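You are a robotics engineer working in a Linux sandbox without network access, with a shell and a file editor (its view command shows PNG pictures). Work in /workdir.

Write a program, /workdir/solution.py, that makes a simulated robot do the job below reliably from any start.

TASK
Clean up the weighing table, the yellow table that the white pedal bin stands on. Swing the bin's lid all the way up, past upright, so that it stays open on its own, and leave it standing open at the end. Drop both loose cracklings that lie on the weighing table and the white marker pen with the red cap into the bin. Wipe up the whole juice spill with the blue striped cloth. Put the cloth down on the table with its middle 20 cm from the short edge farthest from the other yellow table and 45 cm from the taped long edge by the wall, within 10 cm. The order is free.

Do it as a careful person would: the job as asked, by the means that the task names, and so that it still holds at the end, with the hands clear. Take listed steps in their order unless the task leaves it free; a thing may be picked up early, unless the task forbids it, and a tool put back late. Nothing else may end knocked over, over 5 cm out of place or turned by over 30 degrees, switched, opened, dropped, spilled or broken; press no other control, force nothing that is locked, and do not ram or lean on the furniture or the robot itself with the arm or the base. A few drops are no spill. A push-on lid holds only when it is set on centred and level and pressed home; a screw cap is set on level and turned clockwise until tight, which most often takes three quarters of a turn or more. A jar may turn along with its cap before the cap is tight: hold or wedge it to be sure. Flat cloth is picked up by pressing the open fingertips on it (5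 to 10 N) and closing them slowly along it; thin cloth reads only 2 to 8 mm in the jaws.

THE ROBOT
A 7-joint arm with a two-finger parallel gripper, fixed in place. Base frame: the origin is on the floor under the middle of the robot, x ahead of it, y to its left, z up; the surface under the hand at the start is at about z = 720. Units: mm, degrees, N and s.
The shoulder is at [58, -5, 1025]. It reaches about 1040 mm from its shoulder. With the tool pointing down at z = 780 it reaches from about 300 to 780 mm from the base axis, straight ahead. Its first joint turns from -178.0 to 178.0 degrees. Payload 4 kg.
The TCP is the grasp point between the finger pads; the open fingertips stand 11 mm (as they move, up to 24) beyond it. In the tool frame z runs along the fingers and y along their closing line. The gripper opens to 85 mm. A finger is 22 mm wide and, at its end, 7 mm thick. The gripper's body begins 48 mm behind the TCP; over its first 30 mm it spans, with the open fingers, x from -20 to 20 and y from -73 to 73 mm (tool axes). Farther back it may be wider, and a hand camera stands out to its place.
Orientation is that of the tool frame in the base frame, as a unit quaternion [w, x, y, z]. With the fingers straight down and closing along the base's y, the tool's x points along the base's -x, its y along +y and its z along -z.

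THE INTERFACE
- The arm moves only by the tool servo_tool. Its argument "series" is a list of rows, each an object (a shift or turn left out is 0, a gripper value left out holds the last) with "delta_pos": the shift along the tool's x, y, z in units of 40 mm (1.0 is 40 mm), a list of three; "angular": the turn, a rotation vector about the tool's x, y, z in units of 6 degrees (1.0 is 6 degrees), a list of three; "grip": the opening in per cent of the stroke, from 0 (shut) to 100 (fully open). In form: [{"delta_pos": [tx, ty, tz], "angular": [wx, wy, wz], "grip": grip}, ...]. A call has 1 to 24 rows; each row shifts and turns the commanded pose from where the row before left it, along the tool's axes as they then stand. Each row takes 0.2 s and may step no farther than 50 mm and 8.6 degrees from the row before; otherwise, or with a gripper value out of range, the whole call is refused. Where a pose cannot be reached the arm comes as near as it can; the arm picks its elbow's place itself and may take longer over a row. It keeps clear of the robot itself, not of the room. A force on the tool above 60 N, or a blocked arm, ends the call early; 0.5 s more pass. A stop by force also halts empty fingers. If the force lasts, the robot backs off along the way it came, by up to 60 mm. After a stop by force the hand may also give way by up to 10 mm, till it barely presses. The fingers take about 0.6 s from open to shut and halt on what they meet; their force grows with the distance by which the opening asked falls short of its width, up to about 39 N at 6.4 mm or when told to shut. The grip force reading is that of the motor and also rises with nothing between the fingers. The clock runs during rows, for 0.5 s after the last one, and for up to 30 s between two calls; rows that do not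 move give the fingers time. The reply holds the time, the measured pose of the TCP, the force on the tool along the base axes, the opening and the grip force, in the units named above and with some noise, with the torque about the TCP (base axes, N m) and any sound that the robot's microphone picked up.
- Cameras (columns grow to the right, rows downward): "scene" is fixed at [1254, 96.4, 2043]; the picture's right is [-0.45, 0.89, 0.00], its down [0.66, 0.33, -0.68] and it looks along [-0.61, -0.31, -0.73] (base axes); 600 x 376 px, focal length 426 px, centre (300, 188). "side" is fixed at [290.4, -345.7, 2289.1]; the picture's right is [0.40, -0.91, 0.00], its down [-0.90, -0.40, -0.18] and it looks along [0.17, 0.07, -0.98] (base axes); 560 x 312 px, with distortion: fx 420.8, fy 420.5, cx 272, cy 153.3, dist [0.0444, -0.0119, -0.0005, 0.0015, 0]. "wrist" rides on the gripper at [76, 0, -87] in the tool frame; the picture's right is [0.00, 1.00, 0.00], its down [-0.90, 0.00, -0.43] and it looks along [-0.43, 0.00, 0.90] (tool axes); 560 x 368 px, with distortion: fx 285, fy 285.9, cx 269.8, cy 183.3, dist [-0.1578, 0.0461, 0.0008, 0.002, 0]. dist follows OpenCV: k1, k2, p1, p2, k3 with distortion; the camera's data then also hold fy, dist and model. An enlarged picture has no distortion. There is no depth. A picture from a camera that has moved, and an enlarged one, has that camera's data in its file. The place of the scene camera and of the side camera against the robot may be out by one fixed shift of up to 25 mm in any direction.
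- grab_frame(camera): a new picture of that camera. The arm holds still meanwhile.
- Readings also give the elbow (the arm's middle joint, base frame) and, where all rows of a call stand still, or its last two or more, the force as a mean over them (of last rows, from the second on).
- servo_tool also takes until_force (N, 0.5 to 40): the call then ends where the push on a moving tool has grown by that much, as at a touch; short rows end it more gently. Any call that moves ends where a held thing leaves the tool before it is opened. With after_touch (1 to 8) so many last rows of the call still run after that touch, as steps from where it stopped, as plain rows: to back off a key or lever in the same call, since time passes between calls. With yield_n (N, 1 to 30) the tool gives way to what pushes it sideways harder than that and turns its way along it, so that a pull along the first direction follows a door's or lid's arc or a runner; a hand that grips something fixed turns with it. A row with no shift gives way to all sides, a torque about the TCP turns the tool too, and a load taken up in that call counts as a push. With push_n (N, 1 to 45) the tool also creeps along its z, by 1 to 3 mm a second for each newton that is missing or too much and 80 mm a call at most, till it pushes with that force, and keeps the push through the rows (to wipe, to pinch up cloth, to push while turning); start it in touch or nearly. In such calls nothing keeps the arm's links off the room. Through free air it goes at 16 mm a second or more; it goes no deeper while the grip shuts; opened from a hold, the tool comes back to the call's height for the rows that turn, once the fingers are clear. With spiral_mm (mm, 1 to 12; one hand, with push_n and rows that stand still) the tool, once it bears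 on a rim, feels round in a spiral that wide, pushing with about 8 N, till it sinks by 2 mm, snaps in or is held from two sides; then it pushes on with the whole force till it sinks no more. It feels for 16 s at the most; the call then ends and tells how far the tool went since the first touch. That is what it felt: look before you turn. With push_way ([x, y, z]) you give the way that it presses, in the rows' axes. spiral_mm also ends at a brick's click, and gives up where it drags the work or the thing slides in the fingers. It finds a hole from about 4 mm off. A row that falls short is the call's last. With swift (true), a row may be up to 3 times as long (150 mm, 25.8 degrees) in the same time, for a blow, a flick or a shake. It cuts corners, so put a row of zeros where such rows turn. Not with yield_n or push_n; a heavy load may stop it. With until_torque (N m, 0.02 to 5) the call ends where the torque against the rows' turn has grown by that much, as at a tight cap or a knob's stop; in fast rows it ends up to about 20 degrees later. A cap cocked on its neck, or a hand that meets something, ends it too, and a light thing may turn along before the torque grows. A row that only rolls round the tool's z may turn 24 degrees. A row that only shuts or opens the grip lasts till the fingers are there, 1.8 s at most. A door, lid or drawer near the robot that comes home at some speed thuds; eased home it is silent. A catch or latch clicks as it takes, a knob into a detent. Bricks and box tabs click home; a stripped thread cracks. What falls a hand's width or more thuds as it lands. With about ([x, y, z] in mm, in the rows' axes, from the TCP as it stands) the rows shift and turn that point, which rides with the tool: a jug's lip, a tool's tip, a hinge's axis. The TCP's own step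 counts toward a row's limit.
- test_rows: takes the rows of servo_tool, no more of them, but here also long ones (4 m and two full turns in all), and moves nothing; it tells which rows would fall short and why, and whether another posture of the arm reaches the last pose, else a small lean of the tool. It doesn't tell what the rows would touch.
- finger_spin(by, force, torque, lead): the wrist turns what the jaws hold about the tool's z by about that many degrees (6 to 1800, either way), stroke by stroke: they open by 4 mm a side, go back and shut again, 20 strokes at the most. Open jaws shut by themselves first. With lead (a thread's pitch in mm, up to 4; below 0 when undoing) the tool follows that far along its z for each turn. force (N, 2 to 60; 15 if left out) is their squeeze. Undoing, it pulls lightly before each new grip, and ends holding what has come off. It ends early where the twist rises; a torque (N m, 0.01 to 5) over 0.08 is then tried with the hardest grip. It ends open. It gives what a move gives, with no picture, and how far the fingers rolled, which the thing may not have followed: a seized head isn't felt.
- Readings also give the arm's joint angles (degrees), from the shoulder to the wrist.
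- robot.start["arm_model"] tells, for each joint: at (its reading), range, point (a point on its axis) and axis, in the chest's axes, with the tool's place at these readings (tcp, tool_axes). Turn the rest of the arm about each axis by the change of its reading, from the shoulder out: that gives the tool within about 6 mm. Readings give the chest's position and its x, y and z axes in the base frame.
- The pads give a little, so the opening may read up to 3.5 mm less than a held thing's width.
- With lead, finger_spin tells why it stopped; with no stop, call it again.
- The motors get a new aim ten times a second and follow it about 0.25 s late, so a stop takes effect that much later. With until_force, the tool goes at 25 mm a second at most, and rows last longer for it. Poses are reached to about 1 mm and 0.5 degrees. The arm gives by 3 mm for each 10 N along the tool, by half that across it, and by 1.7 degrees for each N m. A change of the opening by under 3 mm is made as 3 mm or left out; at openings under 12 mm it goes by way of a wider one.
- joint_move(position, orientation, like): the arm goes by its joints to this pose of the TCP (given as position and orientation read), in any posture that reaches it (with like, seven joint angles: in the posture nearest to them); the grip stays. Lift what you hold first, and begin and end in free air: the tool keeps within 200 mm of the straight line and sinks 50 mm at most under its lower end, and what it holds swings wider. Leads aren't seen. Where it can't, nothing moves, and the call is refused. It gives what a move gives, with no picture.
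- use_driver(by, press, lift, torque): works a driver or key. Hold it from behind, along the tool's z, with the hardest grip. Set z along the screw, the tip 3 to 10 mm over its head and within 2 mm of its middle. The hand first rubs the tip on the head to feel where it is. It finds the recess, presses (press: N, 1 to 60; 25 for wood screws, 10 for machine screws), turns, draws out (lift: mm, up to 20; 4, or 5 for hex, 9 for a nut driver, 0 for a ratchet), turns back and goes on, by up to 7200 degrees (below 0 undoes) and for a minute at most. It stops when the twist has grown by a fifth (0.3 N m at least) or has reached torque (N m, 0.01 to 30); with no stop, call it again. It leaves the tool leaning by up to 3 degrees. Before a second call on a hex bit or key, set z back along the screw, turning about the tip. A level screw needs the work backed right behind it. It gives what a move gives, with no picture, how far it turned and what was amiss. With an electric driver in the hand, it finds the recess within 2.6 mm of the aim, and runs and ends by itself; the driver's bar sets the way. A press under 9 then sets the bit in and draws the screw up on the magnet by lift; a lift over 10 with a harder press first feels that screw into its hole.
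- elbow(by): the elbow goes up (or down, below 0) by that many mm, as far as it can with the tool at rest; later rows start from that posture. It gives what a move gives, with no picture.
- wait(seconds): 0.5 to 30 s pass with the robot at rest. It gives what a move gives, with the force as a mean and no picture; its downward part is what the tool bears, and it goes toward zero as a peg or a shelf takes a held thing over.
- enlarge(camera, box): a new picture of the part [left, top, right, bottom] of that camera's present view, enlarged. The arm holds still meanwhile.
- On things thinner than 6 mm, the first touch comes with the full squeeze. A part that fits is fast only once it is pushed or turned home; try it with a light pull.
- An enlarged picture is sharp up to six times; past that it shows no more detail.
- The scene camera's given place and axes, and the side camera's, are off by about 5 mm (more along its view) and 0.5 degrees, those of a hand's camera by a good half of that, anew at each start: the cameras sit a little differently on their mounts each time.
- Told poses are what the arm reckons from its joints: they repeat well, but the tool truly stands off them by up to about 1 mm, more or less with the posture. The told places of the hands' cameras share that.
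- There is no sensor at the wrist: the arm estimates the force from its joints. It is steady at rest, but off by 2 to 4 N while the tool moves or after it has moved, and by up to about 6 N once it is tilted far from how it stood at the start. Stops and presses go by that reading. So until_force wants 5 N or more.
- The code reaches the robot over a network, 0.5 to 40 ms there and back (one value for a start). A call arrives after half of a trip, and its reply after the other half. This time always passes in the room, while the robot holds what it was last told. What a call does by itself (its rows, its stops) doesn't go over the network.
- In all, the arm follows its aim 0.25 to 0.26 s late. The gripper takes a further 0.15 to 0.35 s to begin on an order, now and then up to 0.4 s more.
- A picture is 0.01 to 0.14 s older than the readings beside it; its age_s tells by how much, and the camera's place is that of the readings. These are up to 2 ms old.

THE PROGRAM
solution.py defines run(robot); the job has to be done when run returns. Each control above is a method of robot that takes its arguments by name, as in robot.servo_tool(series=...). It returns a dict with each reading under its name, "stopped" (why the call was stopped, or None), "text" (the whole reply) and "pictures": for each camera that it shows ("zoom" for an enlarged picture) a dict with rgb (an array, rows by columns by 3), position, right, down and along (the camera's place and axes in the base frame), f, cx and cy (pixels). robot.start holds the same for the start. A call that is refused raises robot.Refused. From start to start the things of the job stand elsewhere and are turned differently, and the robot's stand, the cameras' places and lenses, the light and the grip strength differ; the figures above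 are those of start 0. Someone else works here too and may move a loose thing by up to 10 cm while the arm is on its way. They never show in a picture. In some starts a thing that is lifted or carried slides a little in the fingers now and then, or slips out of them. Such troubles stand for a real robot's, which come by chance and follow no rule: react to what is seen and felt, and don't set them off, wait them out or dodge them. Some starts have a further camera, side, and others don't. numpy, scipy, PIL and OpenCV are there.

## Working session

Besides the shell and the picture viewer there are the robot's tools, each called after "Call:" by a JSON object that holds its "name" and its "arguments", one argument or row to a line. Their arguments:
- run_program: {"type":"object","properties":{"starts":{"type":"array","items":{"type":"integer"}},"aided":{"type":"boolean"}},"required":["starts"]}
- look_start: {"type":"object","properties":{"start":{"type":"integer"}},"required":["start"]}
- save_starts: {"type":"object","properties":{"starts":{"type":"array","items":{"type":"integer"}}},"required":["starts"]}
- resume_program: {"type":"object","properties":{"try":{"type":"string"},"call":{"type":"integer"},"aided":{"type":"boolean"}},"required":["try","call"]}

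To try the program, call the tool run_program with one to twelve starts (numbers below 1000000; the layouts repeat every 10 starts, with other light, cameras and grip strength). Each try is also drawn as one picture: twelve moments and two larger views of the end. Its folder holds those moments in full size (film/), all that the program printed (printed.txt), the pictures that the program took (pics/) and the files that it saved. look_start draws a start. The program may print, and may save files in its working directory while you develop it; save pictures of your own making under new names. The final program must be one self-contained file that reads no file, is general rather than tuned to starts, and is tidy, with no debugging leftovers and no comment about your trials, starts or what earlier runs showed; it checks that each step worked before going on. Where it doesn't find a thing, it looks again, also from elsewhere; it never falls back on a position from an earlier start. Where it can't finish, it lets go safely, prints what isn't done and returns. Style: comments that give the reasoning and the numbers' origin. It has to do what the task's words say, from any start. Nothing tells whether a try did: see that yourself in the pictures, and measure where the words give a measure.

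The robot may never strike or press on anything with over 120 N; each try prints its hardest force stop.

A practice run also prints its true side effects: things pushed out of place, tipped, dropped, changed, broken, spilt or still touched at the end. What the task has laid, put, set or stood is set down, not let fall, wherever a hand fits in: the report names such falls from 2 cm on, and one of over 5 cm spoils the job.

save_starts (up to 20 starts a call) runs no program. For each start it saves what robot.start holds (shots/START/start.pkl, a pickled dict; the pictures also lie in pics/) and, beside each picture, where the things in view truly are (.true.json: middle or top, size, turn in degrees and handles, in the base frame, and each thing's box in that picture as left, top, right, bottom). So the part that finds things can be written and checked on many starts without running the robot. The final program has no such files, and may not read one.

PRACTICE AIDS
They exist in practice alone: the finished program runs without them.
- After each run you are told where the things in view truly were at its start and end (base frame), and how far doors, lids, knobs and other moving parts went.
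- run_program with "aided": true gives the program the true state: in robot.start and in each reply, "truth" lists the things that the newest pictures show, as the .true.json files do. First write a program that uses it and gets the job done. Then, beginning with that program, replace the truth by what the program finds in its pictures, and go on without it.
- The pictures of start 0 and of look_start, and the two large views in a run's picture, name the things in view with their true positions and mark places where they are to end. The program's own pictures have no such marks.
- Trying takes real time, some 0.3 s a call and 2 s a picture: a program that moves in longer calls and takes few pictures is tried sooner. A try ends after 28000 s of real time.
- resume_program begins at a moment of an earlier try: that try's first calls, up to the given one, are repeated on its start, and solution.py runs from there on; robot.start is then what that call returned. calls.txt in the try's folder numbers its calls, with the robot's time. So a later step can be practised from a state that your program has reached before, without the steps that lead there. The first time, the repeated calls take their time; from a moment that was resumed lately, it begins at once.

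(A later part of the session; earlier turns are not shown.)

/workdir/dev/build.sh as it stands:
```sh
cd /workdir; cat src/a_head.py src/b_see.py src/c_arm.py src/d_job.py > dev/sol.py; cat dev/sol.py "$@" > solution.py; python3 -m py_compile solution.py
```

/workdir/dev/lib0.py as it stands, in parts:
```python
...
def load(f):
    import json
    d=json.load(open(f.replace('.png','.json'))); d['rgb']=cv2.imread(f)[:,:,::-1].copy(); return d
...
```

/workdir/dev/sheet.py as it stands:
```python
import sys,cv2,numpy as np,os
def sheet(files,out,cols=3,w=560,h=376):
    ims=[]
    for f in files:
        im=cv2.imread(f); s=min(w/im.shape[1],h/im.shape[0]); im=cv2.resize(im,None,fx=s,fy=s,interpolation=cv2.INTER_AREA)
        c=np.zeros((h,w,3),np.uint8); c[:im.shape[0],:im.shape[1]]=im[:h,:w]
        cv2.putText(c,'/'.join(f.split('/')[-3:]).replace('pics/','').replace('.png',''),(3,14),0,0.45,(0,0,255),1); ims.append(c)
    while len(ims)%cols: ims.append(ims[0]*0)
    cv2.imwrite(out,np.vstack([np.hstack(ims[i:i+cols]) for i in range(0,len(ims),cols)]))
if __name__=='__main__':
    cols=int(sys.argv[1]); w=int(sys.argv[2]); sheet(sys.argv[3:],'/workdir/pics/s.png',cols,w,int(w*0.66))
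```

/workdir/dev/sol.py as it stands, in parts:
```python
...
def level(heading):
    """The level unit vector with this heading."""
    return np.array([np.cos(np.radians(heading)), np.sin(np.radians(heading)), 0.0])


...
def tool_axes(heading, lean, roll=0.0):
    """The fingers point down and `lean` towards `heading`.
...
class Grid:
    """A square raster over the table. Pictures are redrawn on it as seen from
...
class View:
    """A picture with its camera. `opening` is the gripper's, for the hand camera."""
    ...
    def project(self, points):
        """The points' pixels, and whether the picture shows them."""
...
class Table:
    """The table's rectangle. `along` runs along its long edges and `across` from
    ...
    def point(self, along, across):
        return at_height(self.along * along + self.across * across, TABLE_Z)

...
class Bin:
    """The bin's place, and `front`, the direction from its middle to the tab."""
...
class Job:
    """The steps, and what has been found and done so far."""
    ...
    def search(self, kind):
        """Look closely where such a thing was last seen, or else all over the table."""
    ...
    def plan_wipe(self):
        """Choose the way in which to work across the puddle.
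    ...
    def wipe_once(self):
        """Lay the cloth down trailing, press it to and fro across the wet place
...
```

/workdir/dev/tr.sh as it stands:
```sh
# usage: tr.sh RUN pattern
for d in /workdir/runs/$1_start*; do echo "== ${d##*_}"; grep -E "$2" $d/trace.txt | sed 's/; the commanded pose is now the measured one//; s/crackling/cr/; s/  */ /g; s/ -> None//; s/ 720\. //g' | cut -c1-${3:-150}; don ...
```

```bash
cd /workdir && cut -c1-260 runs/016_start48/trace.txt | head -30; sed -n 1,50p runs/016_start48/calls.txt | cut -c1-200; ls runs/016_start48/pics | head -40
```

```text
  19.7 survey() -> None | tips [ 355.7 -347.5 1322.5] w 85.1 q [-48  -5   2  72   0  73   0] goal [510.  50. 720.] bin [ 543.5 -460.5  720. ] hints ['([412.8  80.3 720. ],[ 370.6 -924.9  720. ],[460.3 221.  720. ],[ 457.2 -840.2  720. ])', '([384.5 169.  720. 
  27.3 calibrate() -> EXC the arm fell short of its aim | tips [ 305.  -279.6 1319.9] w 85.1 q [-46   9   3  43   0 117  -4] [0. 0. 0.]
  27.3 let_go() -> None | tips [ 305.  -279.6 1319.9] w 85.1 q [-46   9   3  43   0 117  -4] F 0
  28.9 calibrate() -> EXC the arm fell short of its aim | tips [ 328.6 -274.8 1318.2] w 85.1 q [-43  11   3  41   0 118 -14] [0. 0. 0.]
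  28.9 let_go() -> None | tips [ 328.6 -274.8 1318.2] w 85.1 q [-43  11   3  41   0 118 -14] F 0
  32.4 measure_bin() -> None | tips [ 410.4 -333.4 1266.4] w 85.1 q [-43  -4   0  82   0  62   0] [ 546.2 -465.4  720. ] 134.0
  37.0 open_lid() -> EXC the tab is no longer where it was seen | tips [ 405.8 -319.6 1184.1] w 0.0 q [-41  -9  -1 101   5  46  -8] F 20
  37.0 let_go() -> None | tips [ 405.8 -319.6 1184.1] w 0.0 q [-41  -9  -1 101   5  46  -8] F 20
  54.0 survey() -> None | tips [ 499.4  124.3 1322.5] w 85.1 q [16 -5  0 72  0 73  0] goal [510.  50. 720.] bin [ 543.5 -460.5  720. ] hints ['([412.8  80.3 720. ],[ 370.6 -924.9  720. ],[460.3 221.  720. ],[ 457.2 -840.2  720. ])', '([384.5 169.  720. ])'] cl
  54.0 measure_bin() -> EXC the lid or its tab did not show from above | tips [ 499.4  124.3 1322.5] w 85.1 q [16 -5  0 72  0 73  0] [ 543.5 -460.5  720. ] 136.4
  54.0 open_lid() -> EXC the lid or its tab did not show from above | tips [ 499.4  124.3 1322.5] w 85.1 q [16 -5  0 72  0 73  0] F 0
  54.0 let_go() -> None | tips [ 499.4  124.3 1322.5] w 85.1 q [16 -5  0 72  0 73  0] F 0
  64.0 measure_bin() -> None | tips [ 411.6 -333.4 1266. ] w 85.1 q [-15  -5  25  82   4  62  -3] [ 546.3 -465.4  720. ] 133.0
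  69.1 open_lid() -> EXC the tab is no longer where it was seen | tips [ 407.2 -317.2 1183.3] w 0.0 q [-39  -9   0 101   8  47 -12] F 19
  69.1 let_go() -> None | tips [ 407.2 -317.2 1183.3] w 0.0 q [-39  -9   0 101   8  47 -12] F 19
  71.7 plan_wipe() -> None | tips [ 328.5 -328.6 1160.1] w 85.1 q [-44   4   8  82  -1  80   1] way -25 puddle [ 454.  -469.8  720. ] n 1844
  74.8 locate_cloth() -> (Grid,arr) | tips [ 562.1  -34.6 1159.4] w 85.1 q [-16  14 -16  70   5  79  -4] [641.3 -41.6 720. ]
  81.4 touch_down(35.0) -> None | tips [641.5 -39.4 721.4] w 85.1 q [-10  58 -10  76  12  48  -8] F 0
  92.1 pinch_cloth(Grid,arr) -> [640.8 -40.2 720. ] | tips [643.4 -39.7 720.5] w 3.6 q [-10  56 -11  76  12  49  -8] F 9
  95.0 take_cloth() -> None | tips [639.7 -40.1 923.2] w 3.3 q [-10  42 -12  63   8  76  -5] F 9
 109.8 touch_down(28.0) -> None | tips [ 416.8 -455.9  738.2] w 3.3 q [-47  53  10  78 -12  48 -54] F 9
 132.3 wipe_once() -> None | tips [ 286.9 -392.6  924.1] w 3.6 q [-47  25  19  94  -9  62 -47] F 9
 132.3 juice_left() -> [] | tips [ 286.9 -392.6  924.1] w 3.6 q [-47  25  19  94  -9  62 -47] F 9
 138.4 touch_down(28.0) -> None | tips [ 419.8 -455.9  722.9] w 3.6 q [-43  56  16  77 -17  50 -51] F 10
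 160.9 wipe_once() -> None | tips [ 287.8 -392.1  924. ] w 3.3 q [-44  26  23  94 -11  62 -45] F 9
 160.9 juice_left() -> [] | tips [ 287.8 -392.1  924. ] w 3.3 q [-44  26  23  94 -11  62 -45] F 9
 184.4 set_cloth_down([510.  50. 720.]) -> None | tips [508.5  49.7 887.1] w 70.3 q [ 0 28 -9 98  5 54 -5] F 0
 187.9 locate_cloth() -> (Grid,arr) | tips [ 453.6  -47.5 1160.2] w 85.1 q [-10   0  -2  85   0  80   0] [510.1 -51.3 720. ]
 194.2 touch_down(35.0) -> None | tips [492.5 -42.5 723.8] w 85.1 q [ -7  45  -1 109   2  26  -2] F 0
 199.1 pinch_cloth(Grid,arr) -> [492.8 -41.9 720. ] | tips [492.8 -42.7 723.6] w 12.5 q [ -7  43  -1 109   2  28  -2] F 20
1 0.0 s grab_frame
2 0.1 s grab_frame
3 0.1 s grab_frame
4 8.4 s joint_move
5 8.4 s grab_frame
6 10.6 s joint_move
7 10.6 s grab_frame
8 13.1 s joint_move
9 13.1 s grab_frame
10 15.3 s joint_move
11 15.3 s grab_frame
12 17.5 s joint_move
13 17.5 s grab_frame
14 19.7 s joint_move
15 19.7 s grab_frame
16 26.6 s servo_tool
17 27.3 s servo_tool
18 28.0 s servo_tool
19 28.9 s servo_tool
20 31.0 s servo_tool
21 31.0 s grab_frame
22 32.4 s servo_tool
23 32.4 s grab_frame
24 34.0 s joint_move
25 35.7 s servo_tool
26 35.7 s grab_frame
27 37.0 s servo_tool
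28 38.4 s servo_tool
29 38.4 s grab_frame
30 39.8 s servo_tool
31 39.8 s grab_frame
32 39.9 s grab_frame
33 39.9 s grab_frame
34 39.9 s grab_frame
35 42.7 s joint_move
36 42.7 s grab_frame
37 44.9 s joint_move
38 44.9 s grab_frame
39 47.1 s joint_move
40 47.1 s grab_frame
41 49.3 s joint_move
42 49.3 s grab_frame
43 51.8 s joint_move
44 51.8 s grab_frame
45 54.0 s joint_move
46 54.0 s grab_frame
47 62.6 s servo_tool
48 62.6 s grab_frame
49 64.0 s servo_tool
50 64.0 s grab_frame
000_scene.json
000_scene.png
000_side.json
000_side.png
000_wrist.json
000_wrist.png
001_scene.json
001_scene.png
002_side.json
002_side.png
003_wrist.json
003_wrist.png
006_wrist.json
006_wrist.png
008_wrist.json
008_wrist.png
010_wrist.json
010_wrist.png
013_wrist.json
013_wrist.png
015_wrist.json
015_wrist.png
017_wrist.json
017_wrist.png
024_wrist.json
024_wrist.png
027_wrist.json
027_wrist.png
030_wrist.json
030_wrist.png
034_wrist.json
034_wrist.png
036_wrist.json
036_wrist.png
037_scene.json
037_scene.png
038_side.json
038_side.png
039_wrist.json
039_wrist.png
```

View /workdir/runs/016_start48/film.png

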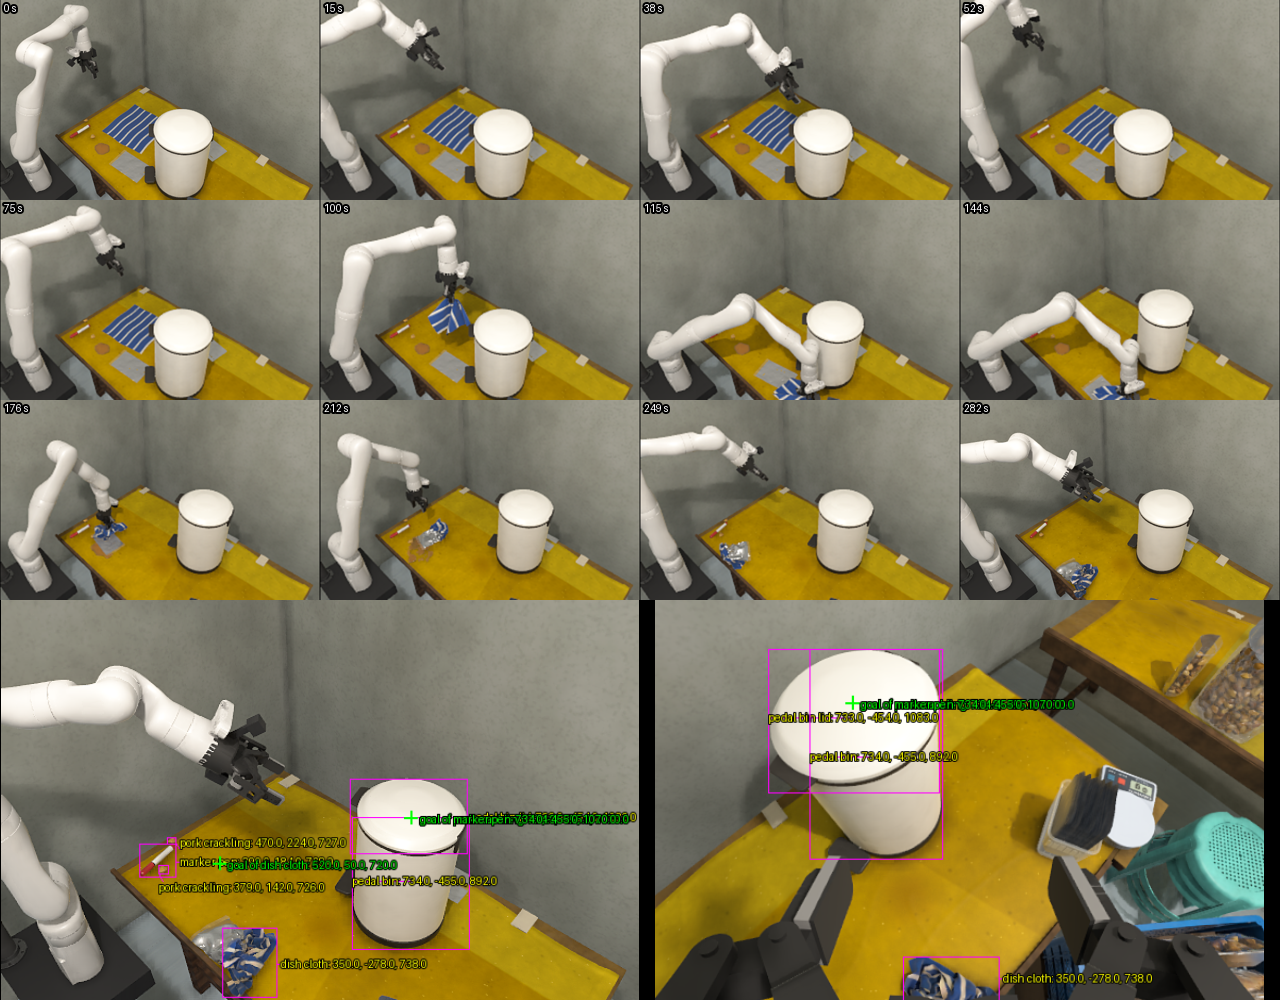

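```bash
cd /workdir && P=runs/016_start48/pics; python3 dev/sheet.py 3 520 $P/001_scene.png $P/002_side.png $P/006_wrist.png $P/010_wrist.png $P/015_wrist.png $P/017_wrist.png $P/024_wrist.png $P/027_wrist.png $P/030_wrist.png
```

```text
(no output)
```

View /workdir/pics/s.png

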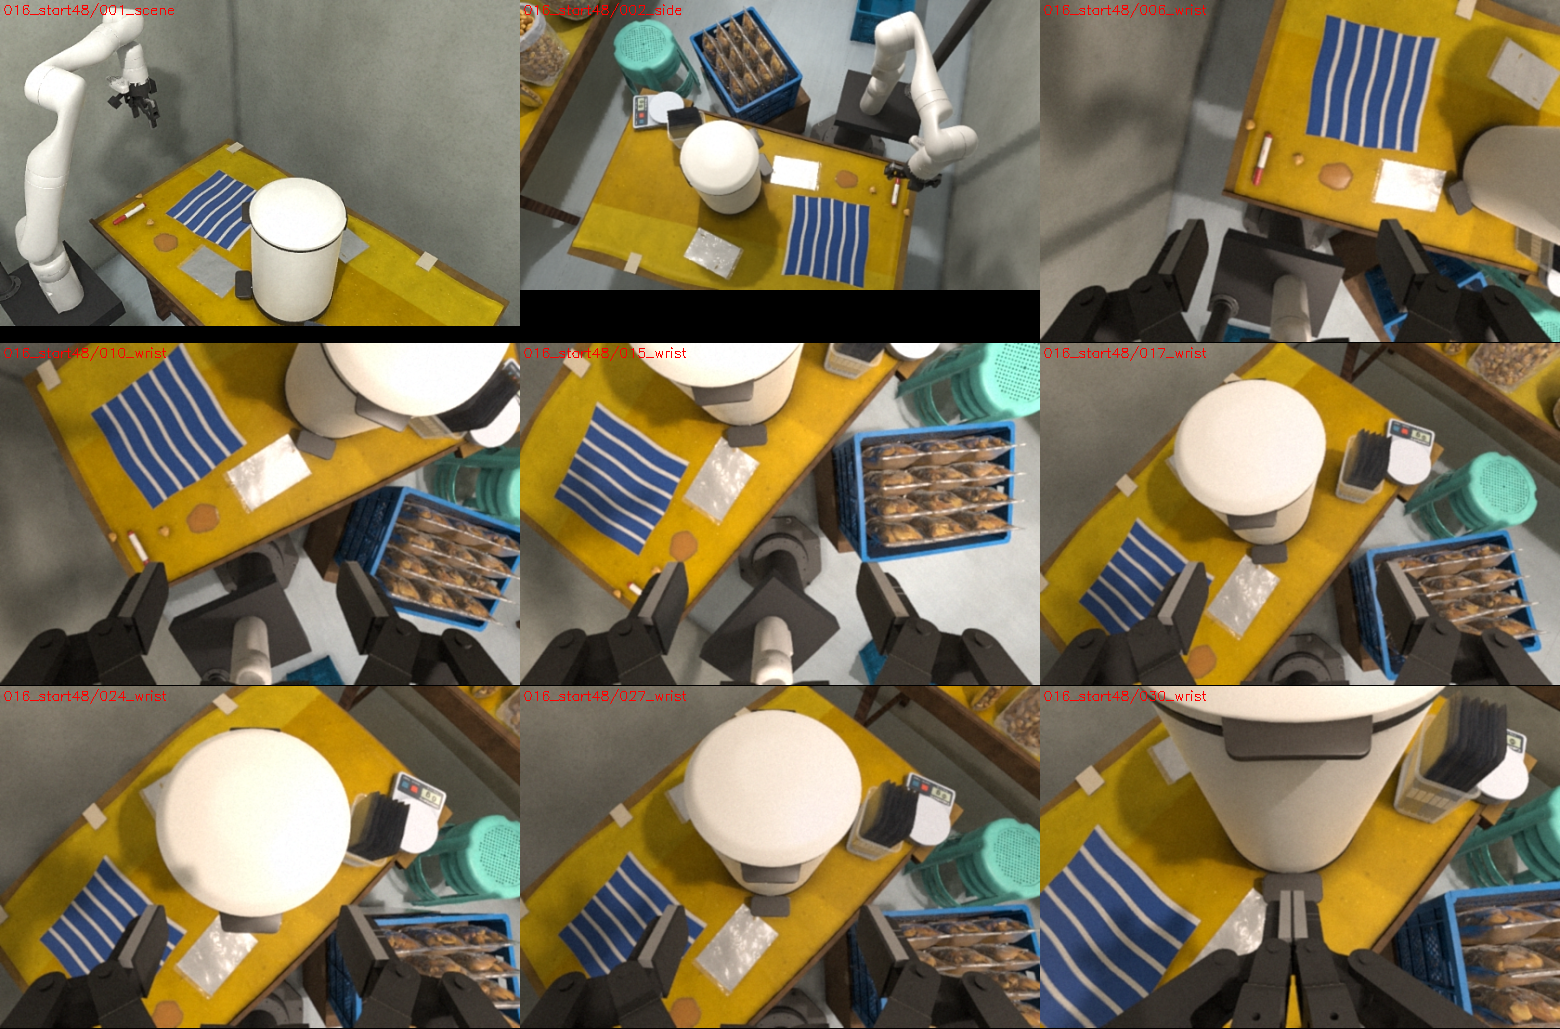

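```bash
cd /workdir && sh dev/tr.sh 016 "plan_wipe|wipe_once|juice_left" 170 | cut -c1-170; ls runs/016_start42/pics/*.png | wc -l; ls shots | tr '\n' ' '
```

```text
== start40
 192.3 plan_wipe() | tips [ 404.1 -20.7 1158.4] w 85.1 q [-34 -6 -26 91 -4 81 5] way -90 puddle [451.4 -26.] n 2524
 238.7 wipe_once() | tips [449.9 162.5 933.5] w 2.8 q [ 1 24 -30 97 13 63 -35] F 36
 238.7 juice_left() -> pts1752[440.3 -20.] | tips [449.9 162.5 933.5] w 2.8 q [ 1 24 -30 97 13 63 -35] F 36
 262.2 wipe_once() | tips [450.4 162.6 933. ] w 2.8 q [ 4 23 -25 97 10 62 -32] F 36
 262.2 juice_left() -> [] | tips [450.4 162.6 933. ] w 2.8 q [ 4 23 -25 97 10 62 -32] F 36
 285.9 wipe_once() | tips [450.1 163.1 932.1] w 2.8 q [ 6 23 -23 98 10 62 -32] F 36
 285.9 juice_left() -> [] | tips [450.1 163.1 932.1] w 2.8 q [ 6 23 -23 98 10 62 -32] F 36
== start41
 174.5 plan_wipe() | tips [ 393. -73.5 1160.7] w 85.0 q [-29 -3 -14 88 -1 86 2] way -90 puddle [402.4 -77.3] n 2521
 224.2 wipe_once() | tips [400.2 114.7 931.4] w 2.0 q [ -3 15 -26 109 8 58 -27] F 41
 224.2 juice_left() -> pts2559[396.5 -76.9] | tips [400.2 114.7 931.4] w 2.0 q [ -3 15 -26 109 8 58 -27] F 41
 247.8 wipe_once() | tips [400.8 114.3 931.4] w 2.0 q [ -5 15 -28 109 8 58 -27] F 40
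 247.8 juice_left() -> [] | tips [400.8 114.3 931.4] w 2.0 q [ -5 15 -28 109 8 58 -27] F 40
 271.4 wipe_once() | tips [400.9 114.7 930.8] w 2.0 q [ -5 16 -29 109 9 58 -28] F 41
 271.4 juice_left() -> [] | tips [400.9 114.7 930.8] w 2.0 q [ -5 16 -29 109 9 58 -28] F 41
== start42
 176.5 plan_wipe() | tips [ 399.1 -28.2 1161. ] w 85.1 q [-40 -2 -33 86 -1 88 2] way -90 puddle [397.9 -27.] n 2510
 222.3 wipe_once() | tips [395.9 162.2 930. ] w 3.2 q [ -4 19 -38 106 14 60 -40] F 26
 222.3 juice_left() -> [] | tips [395.9 162.2 930. ] w 3.2 q [ -4 19 -38 106 14 60 -40] F 26
 244.0 wipe_once() | tips [396.4 161. 932.3] w 3.2 q [ -4 19 -37 106 13 59 -39] F 26
 244.0 juice_left() -> [] | tips [396.4 161. 932.3] w 3.2 q [ -4 19 -37 106 13 59 -39] F 26
== start43
 172.1 plan_wipe() | tips [ 240.3 -290. 1161.3] w 85.2 q [-72 0 -14 84 0 91 0] way -135 puddle [ 228.9 -265.4] n 2480
 219.5 wipe_once() | tips [ 362.2 -132.6 930.5] w 3.6 q [-46 12 -25 112 5 58 -26] F 4
 219.5 juice_left() -> pts2133[ 225.8 -248.1] | tips [ 362.2 -132.6 930.5] w 3.6 q [-46 12 -25 112 5 58 -26] F 4
 241.4 wipe_once() | tips [ 362.6 -130.9 930.6] w 3.6 q [-48 13 -28 112 6 58 -27] F 4
 241.4 juice_left() -> [] | tips [ 362.6 -130.9 930.6] w 3.6 q [-48 13 -28 112 6 58 -27] F 4
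 263.2 wipe_once() | tips [ 362.6 -131.9 931.3] w 3.6 q [-50 13 -29 112 6 59 -28] F 4
 263.2 juice_left() -> [] | tips [ 362.6 -131.9 931.3] w 3.6 q [-50 13 -29 112 6 59 -28] F 4
== start44
 173.2 plan_wipe() | tips [ 400.7 -27. 1160.1] w 85.2 q [-28 -2 -22 86 -1 87 1] way -90 puddle [402.1 -28.6] n 2457
 219.8 wipe_once() | tips [399.6 162. 928.3] w 4.0 q [ 5 18 -26 106 9 59 -34] F 4
 219.8 juice_left() -> pts2495[388. -24.2] | tips [399.6 162. 928.3] w 4.0 q [ 5 18 -26 106 9 59 -34] F 4
 241.8 wipe_once() | tips [400.6 164.8 929.5] w 4.0 q [ 5 18 -27 106 9 59 -36] F 4
 241.8 juice_left() -> [] | tips [400.6 164.8 929.5] w 4.0 q [ 5 18 -27 106 9 59 -36] F 4
 263.8 wipe_once() | tips [401.4 164. 931.6] w 4.0 q [ 4 18 -28 105 9 59 -35] F 3
 263.8 juice_left() -> [] | tips [401.4 164. 931.6] w 4.0 q [ 4 18 -28 105 9 59 -35] F 3
== start45
 479.2 plan_wipe() | tips [ 399.6 -38.3 1156.4] w 84.8 q [-66 6 -67 82 7 92 -6] way -90 puddle [353.5 -28.] n 2437
 526.3 wipe_once() | tips [354.1 159.2 930.5] w 6.5 q [-16 21 -55 109 16 63 -45] F 12
 526.3 juice_left() -> pts1659[335.9 -10.4] | tips [354.1 159.2 930.5] w 6.5 q [-16 21 -55 109 16 63 -45] F 12
 548.4 wipe_once() | tips [352.6 166.7 931.4] w 6.5 q [-10 20 -49 109 13 62 -44] F 11
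 548.4 juice_left() -> [] | tips [352.6 166.7 931.4] w 6.5 q [-10 20 -49 109 13 62 -44] F 11
 570.3 wipe_once() | tips [354.4 166.2 931.7] w 6.5 q [ -8 18 -45 109 12 62 -42] F 11
 570.3 juice_left() -> [] | tips [354.4 166.2 931.7] w 6.5 q [ -8 18 -45 109 12 62 -42] F 11
== start46
 168.3 plan_wipe() | tips [ 242.9 -288.4 1161.2] w 85.2 q [-78 0 -20 84 0 90 0] way -135 puddle [ 227.1 -266.1] n 2465
 209.8 wipe_once() | tips [ 360.1 -131.8 930.1] w 2.7 q [-52 12 -32 114 7 57 -29] F 40
 209.8 juice_left() -> pts1565[ 215.9 -242.3] | tips [ 360.1 -131.8 930.1] w 2.7 q [-52 12 -32 114 7 57 -29] F 40
 233.1 wipe_once() | tips [ 361.2 -131.3 931.5] w 2.7 q [-54 15 -34 111 7 60 -28] F 40
 233.1 juice_left() -> [] | tips [ 361.2 -131.3 931.5] w 2.7 q [-54 15 -34 111 7 60 -28] F 40
 256.4 wipe_once() | tips [ 362.3 -132.2 931.9] w 2.7 q [-53 15 -33 110 6 61 -28] F 40
 256.4 juice_left() -> [] | tips [ 362.3 -132.2 931.9] w 2.7 q [-53 15 -33 110 6 61 -28] F 40
== start47
 170.9 plan_wipe() | tips [ 400.3 -26.5 1160.9] w 85.3 q [-21 2 -16 82 0 92 0] way -90 puddle [350.8 -25.7] n 2378
 215.9 wipe_once() | tips [350.7 164.2 929.3] w 2.9 q [ 6 15 -27 110 5 61 -34] F 38
 215.9 juice_left() -> pts1865[337.3 -16.6] | tips [350.7 164.2 929.3] w 2.9 q [ 6 15 -27 110 5 61 -34] F 38
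 237.5 wipe_once() | tips [350.6 165.3 929.8] w 2.9 q [ 4 15 -28 110 5 61 -34] F 38
 237.5 juice_left() -> [] | tips [350.6 165.3 929.8] w 2.9 q [ 4 15 -28 110 5 61 -34] F 38
 259.1 wipe_once() | tips [349.8 165.6 930.6] w 2.9 q [ 3 15 -30 110 5 61 -35] F 38
 259.1 juice_left() -> [] | tips [349.8 165.6 930.6] w 2.9 q [ 3 15 -30 110 5 61 -35] F 38
== start48
 71.7 plan_wipe() | tips [ 328.5 -328.6 1160.1] w 85.1 q [-44 4 8 82 -1 80 1] way -25 puddle [ 454. -469.8] n 1844
 132.3 wipe_once() | tips [ 286.9 -392.6 924.1] w 3.6 q [-47 25 19 94 -9 62 -47] F 9
 132.3 juice_left() -> [] | tips [ 286.9 -392.6 924.1] w 3.6 q [-47 25 19 94 -9 62 -47] F 9
 160.9 wipe_once() | tips [ 287.8 -392.1 924. ] w 3.3 q [-44 26 23 94 -11 62 -45] F 9
 160.9 juice_left() -> [] | tips [ 287.8 -392.1 924. ] w 3.3 q [-44 26 23 94 -11 62 -45] F 9
== start49
 168.8 plan_wipe() | tips [ 400.5 -29.8 1162.1] w 85.3 q [-33 2 -29 81 1 93 -1] way -90 puddle [349.9 -27.2] n 2476
 217.2 wipe_once() | tips [349.8 162.4 933.4] w 3.1 q [ -1 16 -35 109 7 62 -36] F 24
 217.2 juice_left() -> pts3001[344. -10.6] | tips [349.8 162.4 933.4] w 3.1 q [ -1 16 -35 109 7 62 -36] F 24
 243.7 wipe_once() | tips [349.2 205.7 936.5] w 3.1 q [ 4 19 -36 104 8 64 -43] F 24
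 243.7 juice_left() -> [] | tips [349.2 205.7 936.5] w 3.1 q [ 4 19 -36 104 8 64 -43] F 24
 270.0 wipe_once() | tips [350.1 206.1 936.8] w 3.1 q [ 5 19 -35 104 8 64 -43] F 24
 270.0 juice_left() -> [] | tips [350.1 206.1 936.8] w 3.1 q [ 5 19 -35 104 8 64 -43] F 24
38
0 1 10 11 12 13 14 15 16 17 18 19 2 3 4 5 6 7 8 9 
```

View /workdir/runs/016_start42/film.png

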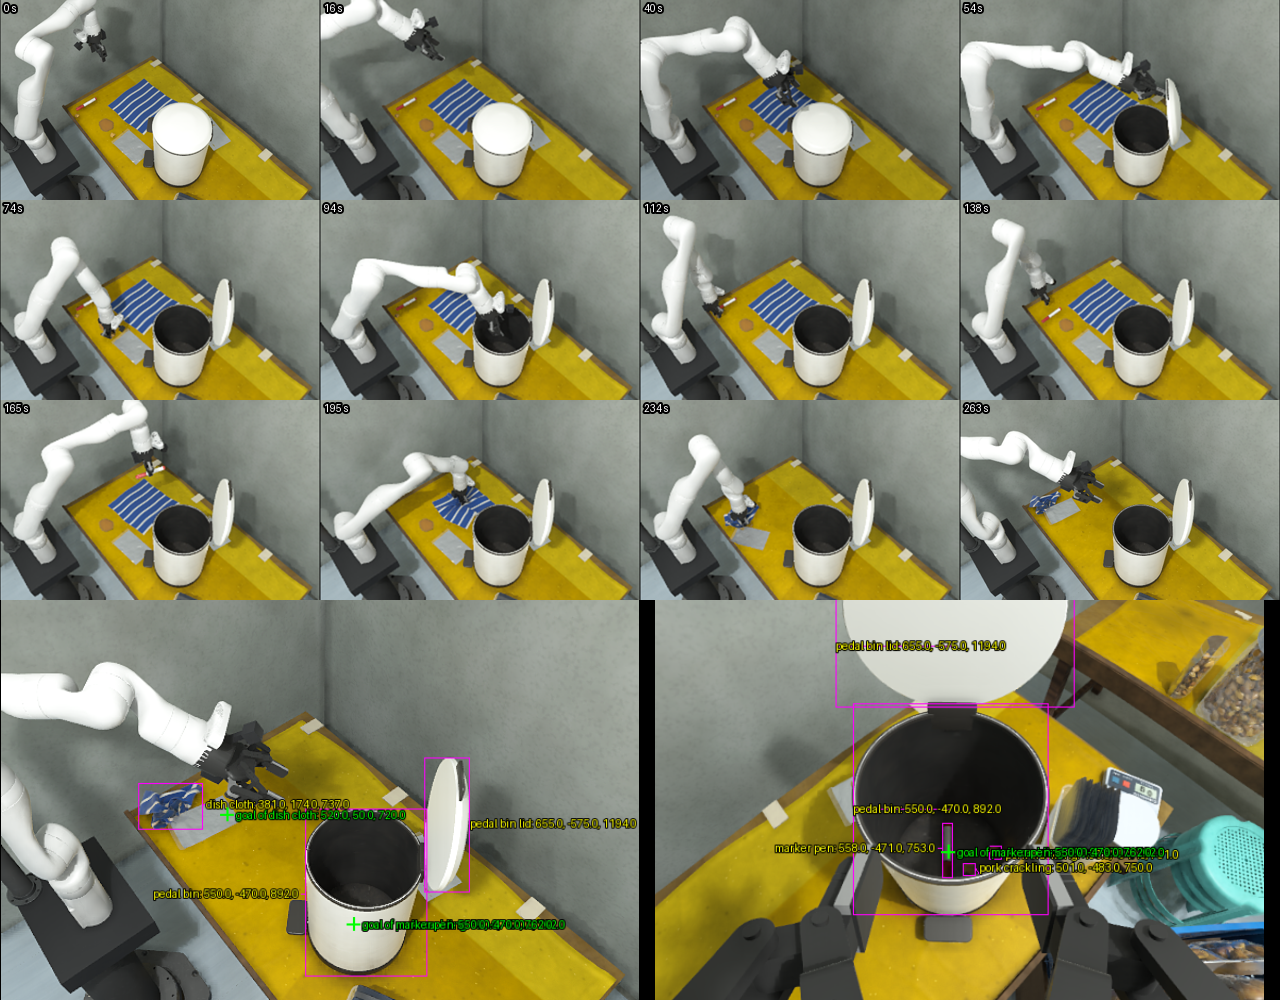

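```bash
cd /workdir && P=runs/016_start42/pics; ls $P/*.png | tail -9 | tr '\n' ' '; python3 dev/sheet.py 3 520 $(ls $P/*.png | tail -9); tail -22 runs/016_start42/trace.txt | cut -c1-200
```

```text
runs/016_start42/pics/119_wrist.png runs/016_start42/pics/125_wrist.png runs/016_start42/pics/127_wrist.png runs/016_start42/pics/129_wrist.png runs/016_start42/pics/144_wrist.png runs/016_start42/pics/145_zoom.png runs/016_start42/pics/154_wrist.png runs/016_start42/pics/155_zoom.png runs/016_start42/pics/165_wrist.png  168.0 carry_to_bin() -> None | tips [ 548.9 -469.1 1155.9] w 16.3 q [-51  36 -20  38  14  83  -6] F 12
 173.1 bin_one(marker) -> None | tips [ 544.5 -465.1 1167.8] w 85.1 q [-51  36 -20  39  14  82  -6] F 0
 176.5 plan_wipe() -> None | tips [ 399.1  -28.2 1161. ] w 85.1 q [-40  -2 -33  86  -1  88   2] way -90 puddle [397.9 -27.  720. ] n 2510
 178.5 locate_cloth() -> (Grid,arr) | tips [ 562.5  -40.5 1160.5] w 85.1 q [-30  17 -38  69  13  80 -10] [644.4 -43.4 720. ]
 185.1 touch_down(35.0) -> None | tips [645.7 -41.4 722.2] w 85.1 q [-17  60 -26  74  29  51 -19] F 0
 194.8 pinch_cloth(Grid,arr) -> [644.7 -40.8 720. ] | tips [646.8 -42.3 721.5] w 7.7 q [-18  59 -26  74  28  52 -18] F 12
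 197.7 take_cloth() -> None | tips [644.  -39.3 929.9] w 3.2 q [-18  45 -30  61  21  79 -13] F 26
 206.8 touch_down(28.0) -> None | tips [398.5  17.6 723.4] w 3.2 q [-11  39 -19 126  38  20 -40] F 26
 222.3 wipe_once() -> None | tips [395.9 162.2 930. ] w 3.2 q [ -4  19 -38 106  14  60 -40] F 26
 222.3 juice_left() -> [] | tips [395.9 162.2 930. ] w 3.2 q [ -4  19 -38 106  14  60 -40] F 26
 228.4 touch_down(28.0) -> None | tips [399.5  16.3 723.7] w 3.2 q [-10  39 -18 126  36  19 -38] F 26
 244.0 wipe_once() -> None | tips [396.4 161.  932.3] w 3.2 q [ -4  19 -37 106  13  59 -39] F 26
 244.0 juice_left() -> [] | tips [396.4 161.  932.3] w 3.2 q [ -4  19 -37 106  13  59 -39] F 26
 244.0 put_cloth_down() -> EXC the other yellow table was not seen, so the cloth's place is unknown | tips [396.4 161.  932.3] w 3.2 q [ -4  19 -37 106  13  59 -39] F 26
 256.4 let_go() -> None | tips [396.3 160.4 836. ] w 60.5 q [  0  30 -36 115  25  43 -25] F 0
 256.4 put_cloth_down() -> EXC the other yellow table was not seen, so the cloth's place is unknown | tips [396.3 160.4 836. ] w 60.5 q [  0  30 -36 115  25  43 -25] F 0
 256.4 let_go() -> None | tips [396.3 160.4 836. ] w 60.5 q [  0  30 -36 115  25  43 -25] F 0
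 256.4 put_cloth_down() -> EXC the other yellow table was not seen, so the cloth's place is unknown | tips [396.3 160.4 836. ] w 60.5 q [  0  30 -36 115  25  43 -25] F 0
 256.4 let_go() -> None | tips [396.3 160.4 836. ] w 60.5 q [  0  30 -36 115  25  43 -25] F 0
 256.4 put_cloth_down() -> EXC the other yellow table was not seen, so the cloth's place is unknown | tips [396.3 160.4 836. ] w 60.5 q [  0  30 -36 115  25  43 -25] F 0
 256.4 let_go() -> None | tips [396.3 160.4 836. ] w 60.5 q [  0  30 -36 115  25  43 -25] F 0
 262.7 check_lid() -> None | tips [ 436.9 -361.5 1273. ] w 60.5 q [-57  -6 -11  90  -4  44   3] F 0
```

View /workdir/pics/s.png

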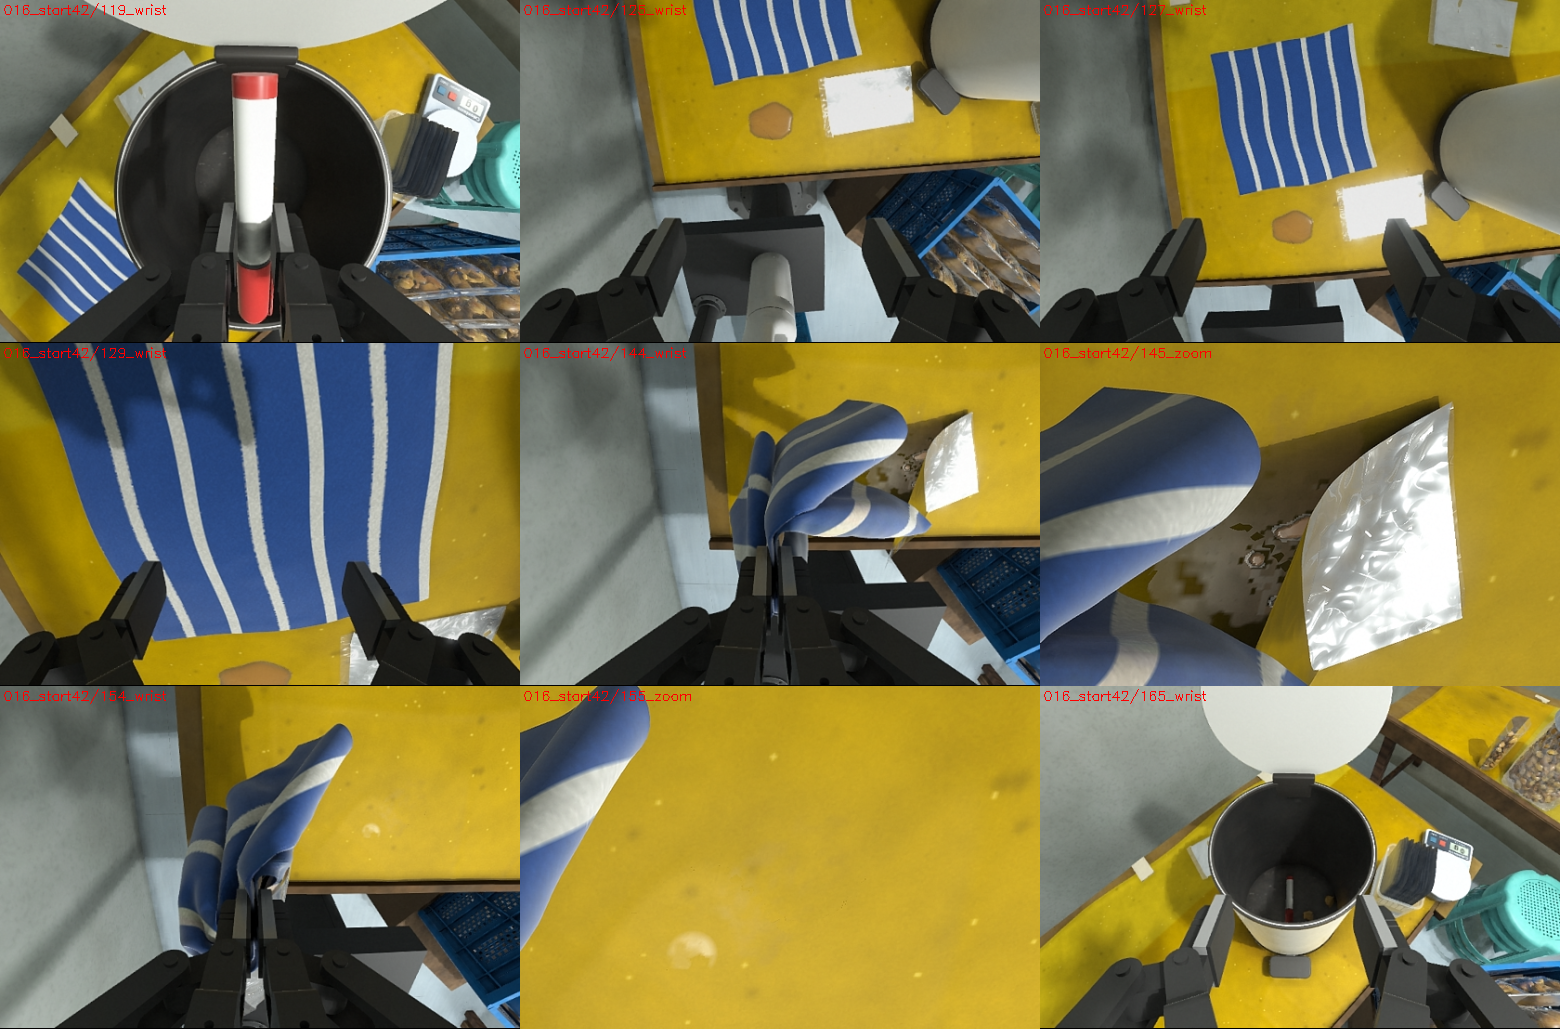

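```bash
cd /workdir && sed -n 96,130p runs/016_start42/calls.txt; ls dev; ls runs/016_start4*/pics/000_side.png; grep -n "resume" -l dev/*.py
```

```text
96 168.0 s servo_tool
97 168.0 s grab_frame
98 169.6 s servo_tool
99 171.9 s servo_tool
100 173.1 s servo_tool
101 176.5 s servo_tool
102 176.5 s grab_frame
103 178.5 s servo_tool
104 178.5 s grab_frame
105 181.1 s servo_tool
106 181.1 s grab_frame
107 182.5 s servo_tool
108 185.1 s servo_tool
109 194.8 s servo_tool
110 197.7 s servo_tool
111 201.7 s servo_tool
112 205.0 s servo_tool
113 206.8 s servo_tool
114 212.1 s servo_tool
115 217.4 s servo_tool
116 218.4 s servo_tool
117 222.3 s servo_tool
118 222.3 s grab_frame
119 222.3 s enlarge
120 223.1 s servo_tool
121 226.4 s servo_tool
122 228.4 s servo_tool
123 233.7 s servo_tool
124 239.0 s servo_tool
125 240.0 s servo_tool
126 244.0 s servo_tool
127 244.1 s grab_frame
128 244.1 s enlarge
129 245.4 s servo_tool
130 247.8 s servo_tool
build.sh
close.pkl
data.py
e1.py
e2.py
e3.py
e4.py
e5.py
e6.py
e7.py
e8.py
ed.py
exp1.py
exp2.py
lib0.py
nocloth.py
sheet.py
sol.py
t1.py
t2.py
t3.py
t4.py
t5.py
t6.py
t7.py
t8.py
t9.py
tr.sh
trace.py
runs/016_start40/pics/000_side.png
runs/016_start41/pics/000_side.png
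runs/016_start42/pics/000_side.png
runs/016_start43/pics/000_side.png
runs/016_start44/pics/000_side.png
runs/016_start45/pics/000_side.png
runs/016_start46/pics/000_side.png
runs/016_start47/pics/000_side.png
runs/016_start48/pics/000_side.png
runs/016_start49/pics/000_side.png
```

```bash
cd /workdir && cat dev/lib0.py; cat > dev/state.py <<'EOF'

# ---- development: rebuild a Job from an earlier try's pictures
import glob as _glob, json as _json, re as _re_
from PIL import Image as _Image
def _load(p, opening=85.0):
    d=_json.load(open(p[:-4]+'.json')); d['rgb']=np.array(_Image.open(p).convert('RGB'))
    return View(d, opening if 'wrist' in p else None)
def restore(robot, folder):
    job=Job(robot)
    pics=sorted(_glob.glob('/workdir/runs/%s/pics/*.png'%folder))
    wr=[p for p in pics if 'wrist' in p][2:8]
    job.survey_views=[_load(p) for p in wr]
    fixed=[_load(p) for p in pics if '000_s' in p]
    job.table=Table(job.survey_views+fixed)
    tr=open('/workdir/runs/%s/trace.txt'%folder).read()
    m=_re_.search(r'measure_bin\(\) -> None.*\] \[(.*)\] (\S+)',tr)
    job.bin=Bin(np.array(m.group(1).split(),float),level(float(m.group(2))))
    m=_re_.search(r'calibrate\(\) -> None.*\] \[(.*)\]',tr)
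    job.arm.camera_error=np.array(m.group(1).split(),float)
    m=_re_.search(r'cloth \[(.*)\] puddle \[(.*)\]',tr)
    job.cloth_place=np.array(m.group(1).split(),float); job.puddle=np.array(m.group(2).split(),float)
    job.goal=job.table.point(job.table.ends[1]-200,job.table.sides[1]-450)
    job.lid_open=True
    return job
def snap(robot, place, half=260, cams=('scene','side')):
    for cam in cams:
        if cam not in robot.start['pictures']: 
            try: pic=robot.grab_frame(camera=cam)['pictures'][cam]
            except Exception: continue
            robot.start['pictures'][cam]=pic
        v=View(robot.start['pictures'][cam])
        px,_=v.project(Grid(place,half,half).points.reshape(-1,3))
        h,w=v.rgb.shape[:2]
        box=np.r_[np.maximum(px.min(0),0),np.minimum(px.max(0),[w,h])].astype(int).tolist()
        robot.enlarge(camera=cam,box=box)
EOF
cat > dev/x1.py <<'EOF'
def run(robot):
    job=restore(robot,'016_start42'); arm=job.arm
    v=_load('/workdir/runs/016_start42/pics/125_wrist.png'); 
    job.look_at=lambda place: v
    v.position-=tool_axes(-4,5)@arm.camera_error
    job.plan_wipe(); job.cloth_hang=210.0
    print(job.puddle, job.wet.min(0), job.wet.max(0), job.clutter[np.abs(job.clutter[:,0]-400)<100].max(0))
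    st=robot.servo_tool
    class R:
        def __getattr__(s,n): return getattr(robot,n)
        def servo_tool(s,**k):
            r=st(**k); print(r['time'],r['position']); robot.grab_frame(camera='wrist'); snap(robot,job.puddle+[0,30,0],220,('scene',)); return r
    arm.robot=R()
    job.wipe_once()
EOF
sh dev/build.sh dev/state.py dev/x1.py
```

```text
import numpy as np, cv2, pickle, time
from scipy.spatial.transform import Rotation as Rot
np.set_printoptions(precision=1, suppress=True, linewidth=160)
def unit(v):
    v=np.asarray(v,float); return v/np.linalg.norm(v)
def q2R(q): return Rot.from_quat([q[1],q[2],q[3],q[0]]).as_matrix()
def R2q(R):
    q=Rot.from_matrix(R).as_quat(); return [float(q[3]),float(q[0]),float(q[1]),float(q[2])]
def tool(heading, lean=0.0, roll=0.0):
    R0=np.array([[-1,0,0],[0,1,0],[0,0,-1.]])
    return Rot.from_euler('z',heading,degrees=True).as_matrix()@Rot.from_euler('y',-lean,degrees=True).as_matrix()@R0@Rot.from_euler('z',roll,degrees=True).as_matrix()
class Arm:
    def __init__(s,robot):
        s.r=robot; s.take(robot.start)
    def take(s,o):
        s.o=o; s.p=np.array(o['position'],float); s.R=q2R(o['orientation']); return o
    def show(s,tag=''):
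        o=s.o; print(tag,'t',o['time'],'p',o['position'],'F',o['force'],'T',o['wrist_torque'],'w',o['gripper_width'],o['grasp_force'],'q',o['joint angles'],'el',o['elbow'],'stop',o['stopped'],list(o.get('pictures',{})))
    def rows(s,poses,grip=None,step=45,turn=8):
        p,R=s.p,s.R; rows=[]
        for p1,R1 in poses:
            p1=np.asarray(p1,float)
            w=Rot.from_matrix(R.T@R1).as_rotvec(degrees=True)
            n=max(1,int(np.ceil(max(np.linalg.norm(p1-p)/step,np.linalg.norm(w)/turn))))
            d=(p1-p)/n; dR=Rot.from_rotvec(w/n,degrees=True).as_matrix()
            for i in range(n):
                row={'delta_pos':(R.T@d/40).tolist(),'angular':(w/n/6).tolist()}
                if grip is not None: row['grip']=grip
                rows.append(row); R=R@dR
            p=p1
        return rows
    def path(s,poses,grip=None,step=45,turn=8,**kw):
        rows=s.rows(poses,grip,step,turn)
        for i in range(0,len(rows),24):
            o=s.take(s.r.servo_tool(series=rows[i:i+24],**kw))
            if o['stopped']: break
        return o
    def go(s,p,R=None,**kw): return s.path([(p,s.R if R is None else R)],**kw)
    def grip(s,g,**kw): return s.take(s.r.servo_tool(series=[{'grip':g}],**kw))
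def truth(o,name): return [t for t in o.get('truth',[]) if t['name']==name]
class Model:
    def __init__(s,start):
        m=start['arm_model']; s.at=np.array(m['at']); s.range=np.array(m['range'])
        C=np.array(start['chest axes'],float).T; c=np.array(start['chest position'],float)
        s.pt=np.array(m['point'])@C.T+c; s.ax=np.array([unit(C@a) for a in m['axis']])
        s.tcp=C@m['tcp']+c; s.R=C@np.array(m['tool_axes']).T
    def fk(s,q):
        R=np.eye(3); t=np.zeros(3); pts=[]; axs=[]
        for p,a,d in zip(s.pt,s.ax,np.asarray(q)-s.at):
            pts.append(R@p+t); axs.append(R@a)
            Ri=Rot.from_rotvec(a*d,degrees=True).as_matrix()
            t=R@(p-Ri@p)+t; R=R@Ri
        return R@s.tcp+t,R@s.R,np.array(pts),np.array(axs)
    def ik(s,p,R,q=None):
        if q is None: q=np.array([np.degrees(np.arctan2(p[1]-s.pt[0][1],p[0]-s.pt[0][0])),20,0,80,0,70,0.])
        q=np.array(q,float); free=[0,1,3,4,5,6]
        for i in range(100):
            t,Rt,pts,axs=s.fk(q)
            e=np.r_[p-t,300*Rot.from_matrix(R@Rt.T).as_rotvec()]
            if np.linalg.norm(e)<0.3: break
            J=np.c_[np.cross(axs,t-pts),300*axs].T[:,free]
            d=np.degrees(np.linalg.solve(J.T@J+100*np.eye(6),J.T@e))
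            q[free]+=d*min(1,15/np.abs(d).max()); q=np.clip(q,s.range[:,0],s.range[:,1])
        return q,np.linalg.norm(e)
class Cam:
    def __init__(s,d):
        s.rgb=d.get('rgb'); s.c=np.array(d['position'],float); s.A=np.array([d['right'],d['down'],d['along']],float)
        s.K=np.array([[d['f'],0,d['cx']],[0,d.get('fy',d['f']),d['cy']],[0,0,1.]]); s.dist=np.array(d.get('dist',np.zeros(5)),float)
    def rays(s,uv):
        n=cv2.undistortPoints(np.asarray(uv,float).reshape(-1,1,2),s.K,s.dist).reshape(-1,2)
        return np.c_[n,np.ones(len(n))]@s.A
    def hit(s,uv,z):
        r=s.rays(uv); return s.c+r*((z-s.c[2])/r[:,2])[:,None]
    def proj(s,P):
        X=(np.asarray(P,float)-s.c)@s.A.T; x=X[...,0]/X[...,2]; y=X[...,1]/X[...,2]; r2=x*x+y*y
        k1,k2,p1,p2,k3=s.dist; g=1+r2*(k1+r2*(k2+r2*k3))
        u=x*g+2*p1*x*y+p2*(r2+2*x*x); v=y*g+p1*(r2+2*y*y)+2*p2*x*y
        return np.stack([u*s.K[0,0]+s.K[0,2],v*s.K[1,1]+s.K[1,2]],-1)
def load(f):
    import json
    d=json.load(open(f.replace('.png','.json'))); d['rgb']=cv2.imread(f)[:,:,::-1].copy(); return d
SH=np.array([60.,0,0]); up=np.array([0,0,1.])
def polar(az,r,z): return SH+[r*np.cos(np.radians(az)),r*np.sin(np.radians(az)),z]
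def azim(p): return np.degrees(np.arctan2(p[1]-SH[1],p[0]-SH[0]))
def tip(w): return 24.2-57.15*(1-np.sqrt(1-((w/2-5)/57.15)**2))
def jm(a,m,p,R):
    p=np.array(p,float); q,e=m.ik(p,R)
    a.take(a.r.joint_move(position=p.tolist(),orientation=R2q(R),like=q.tolist()))
```

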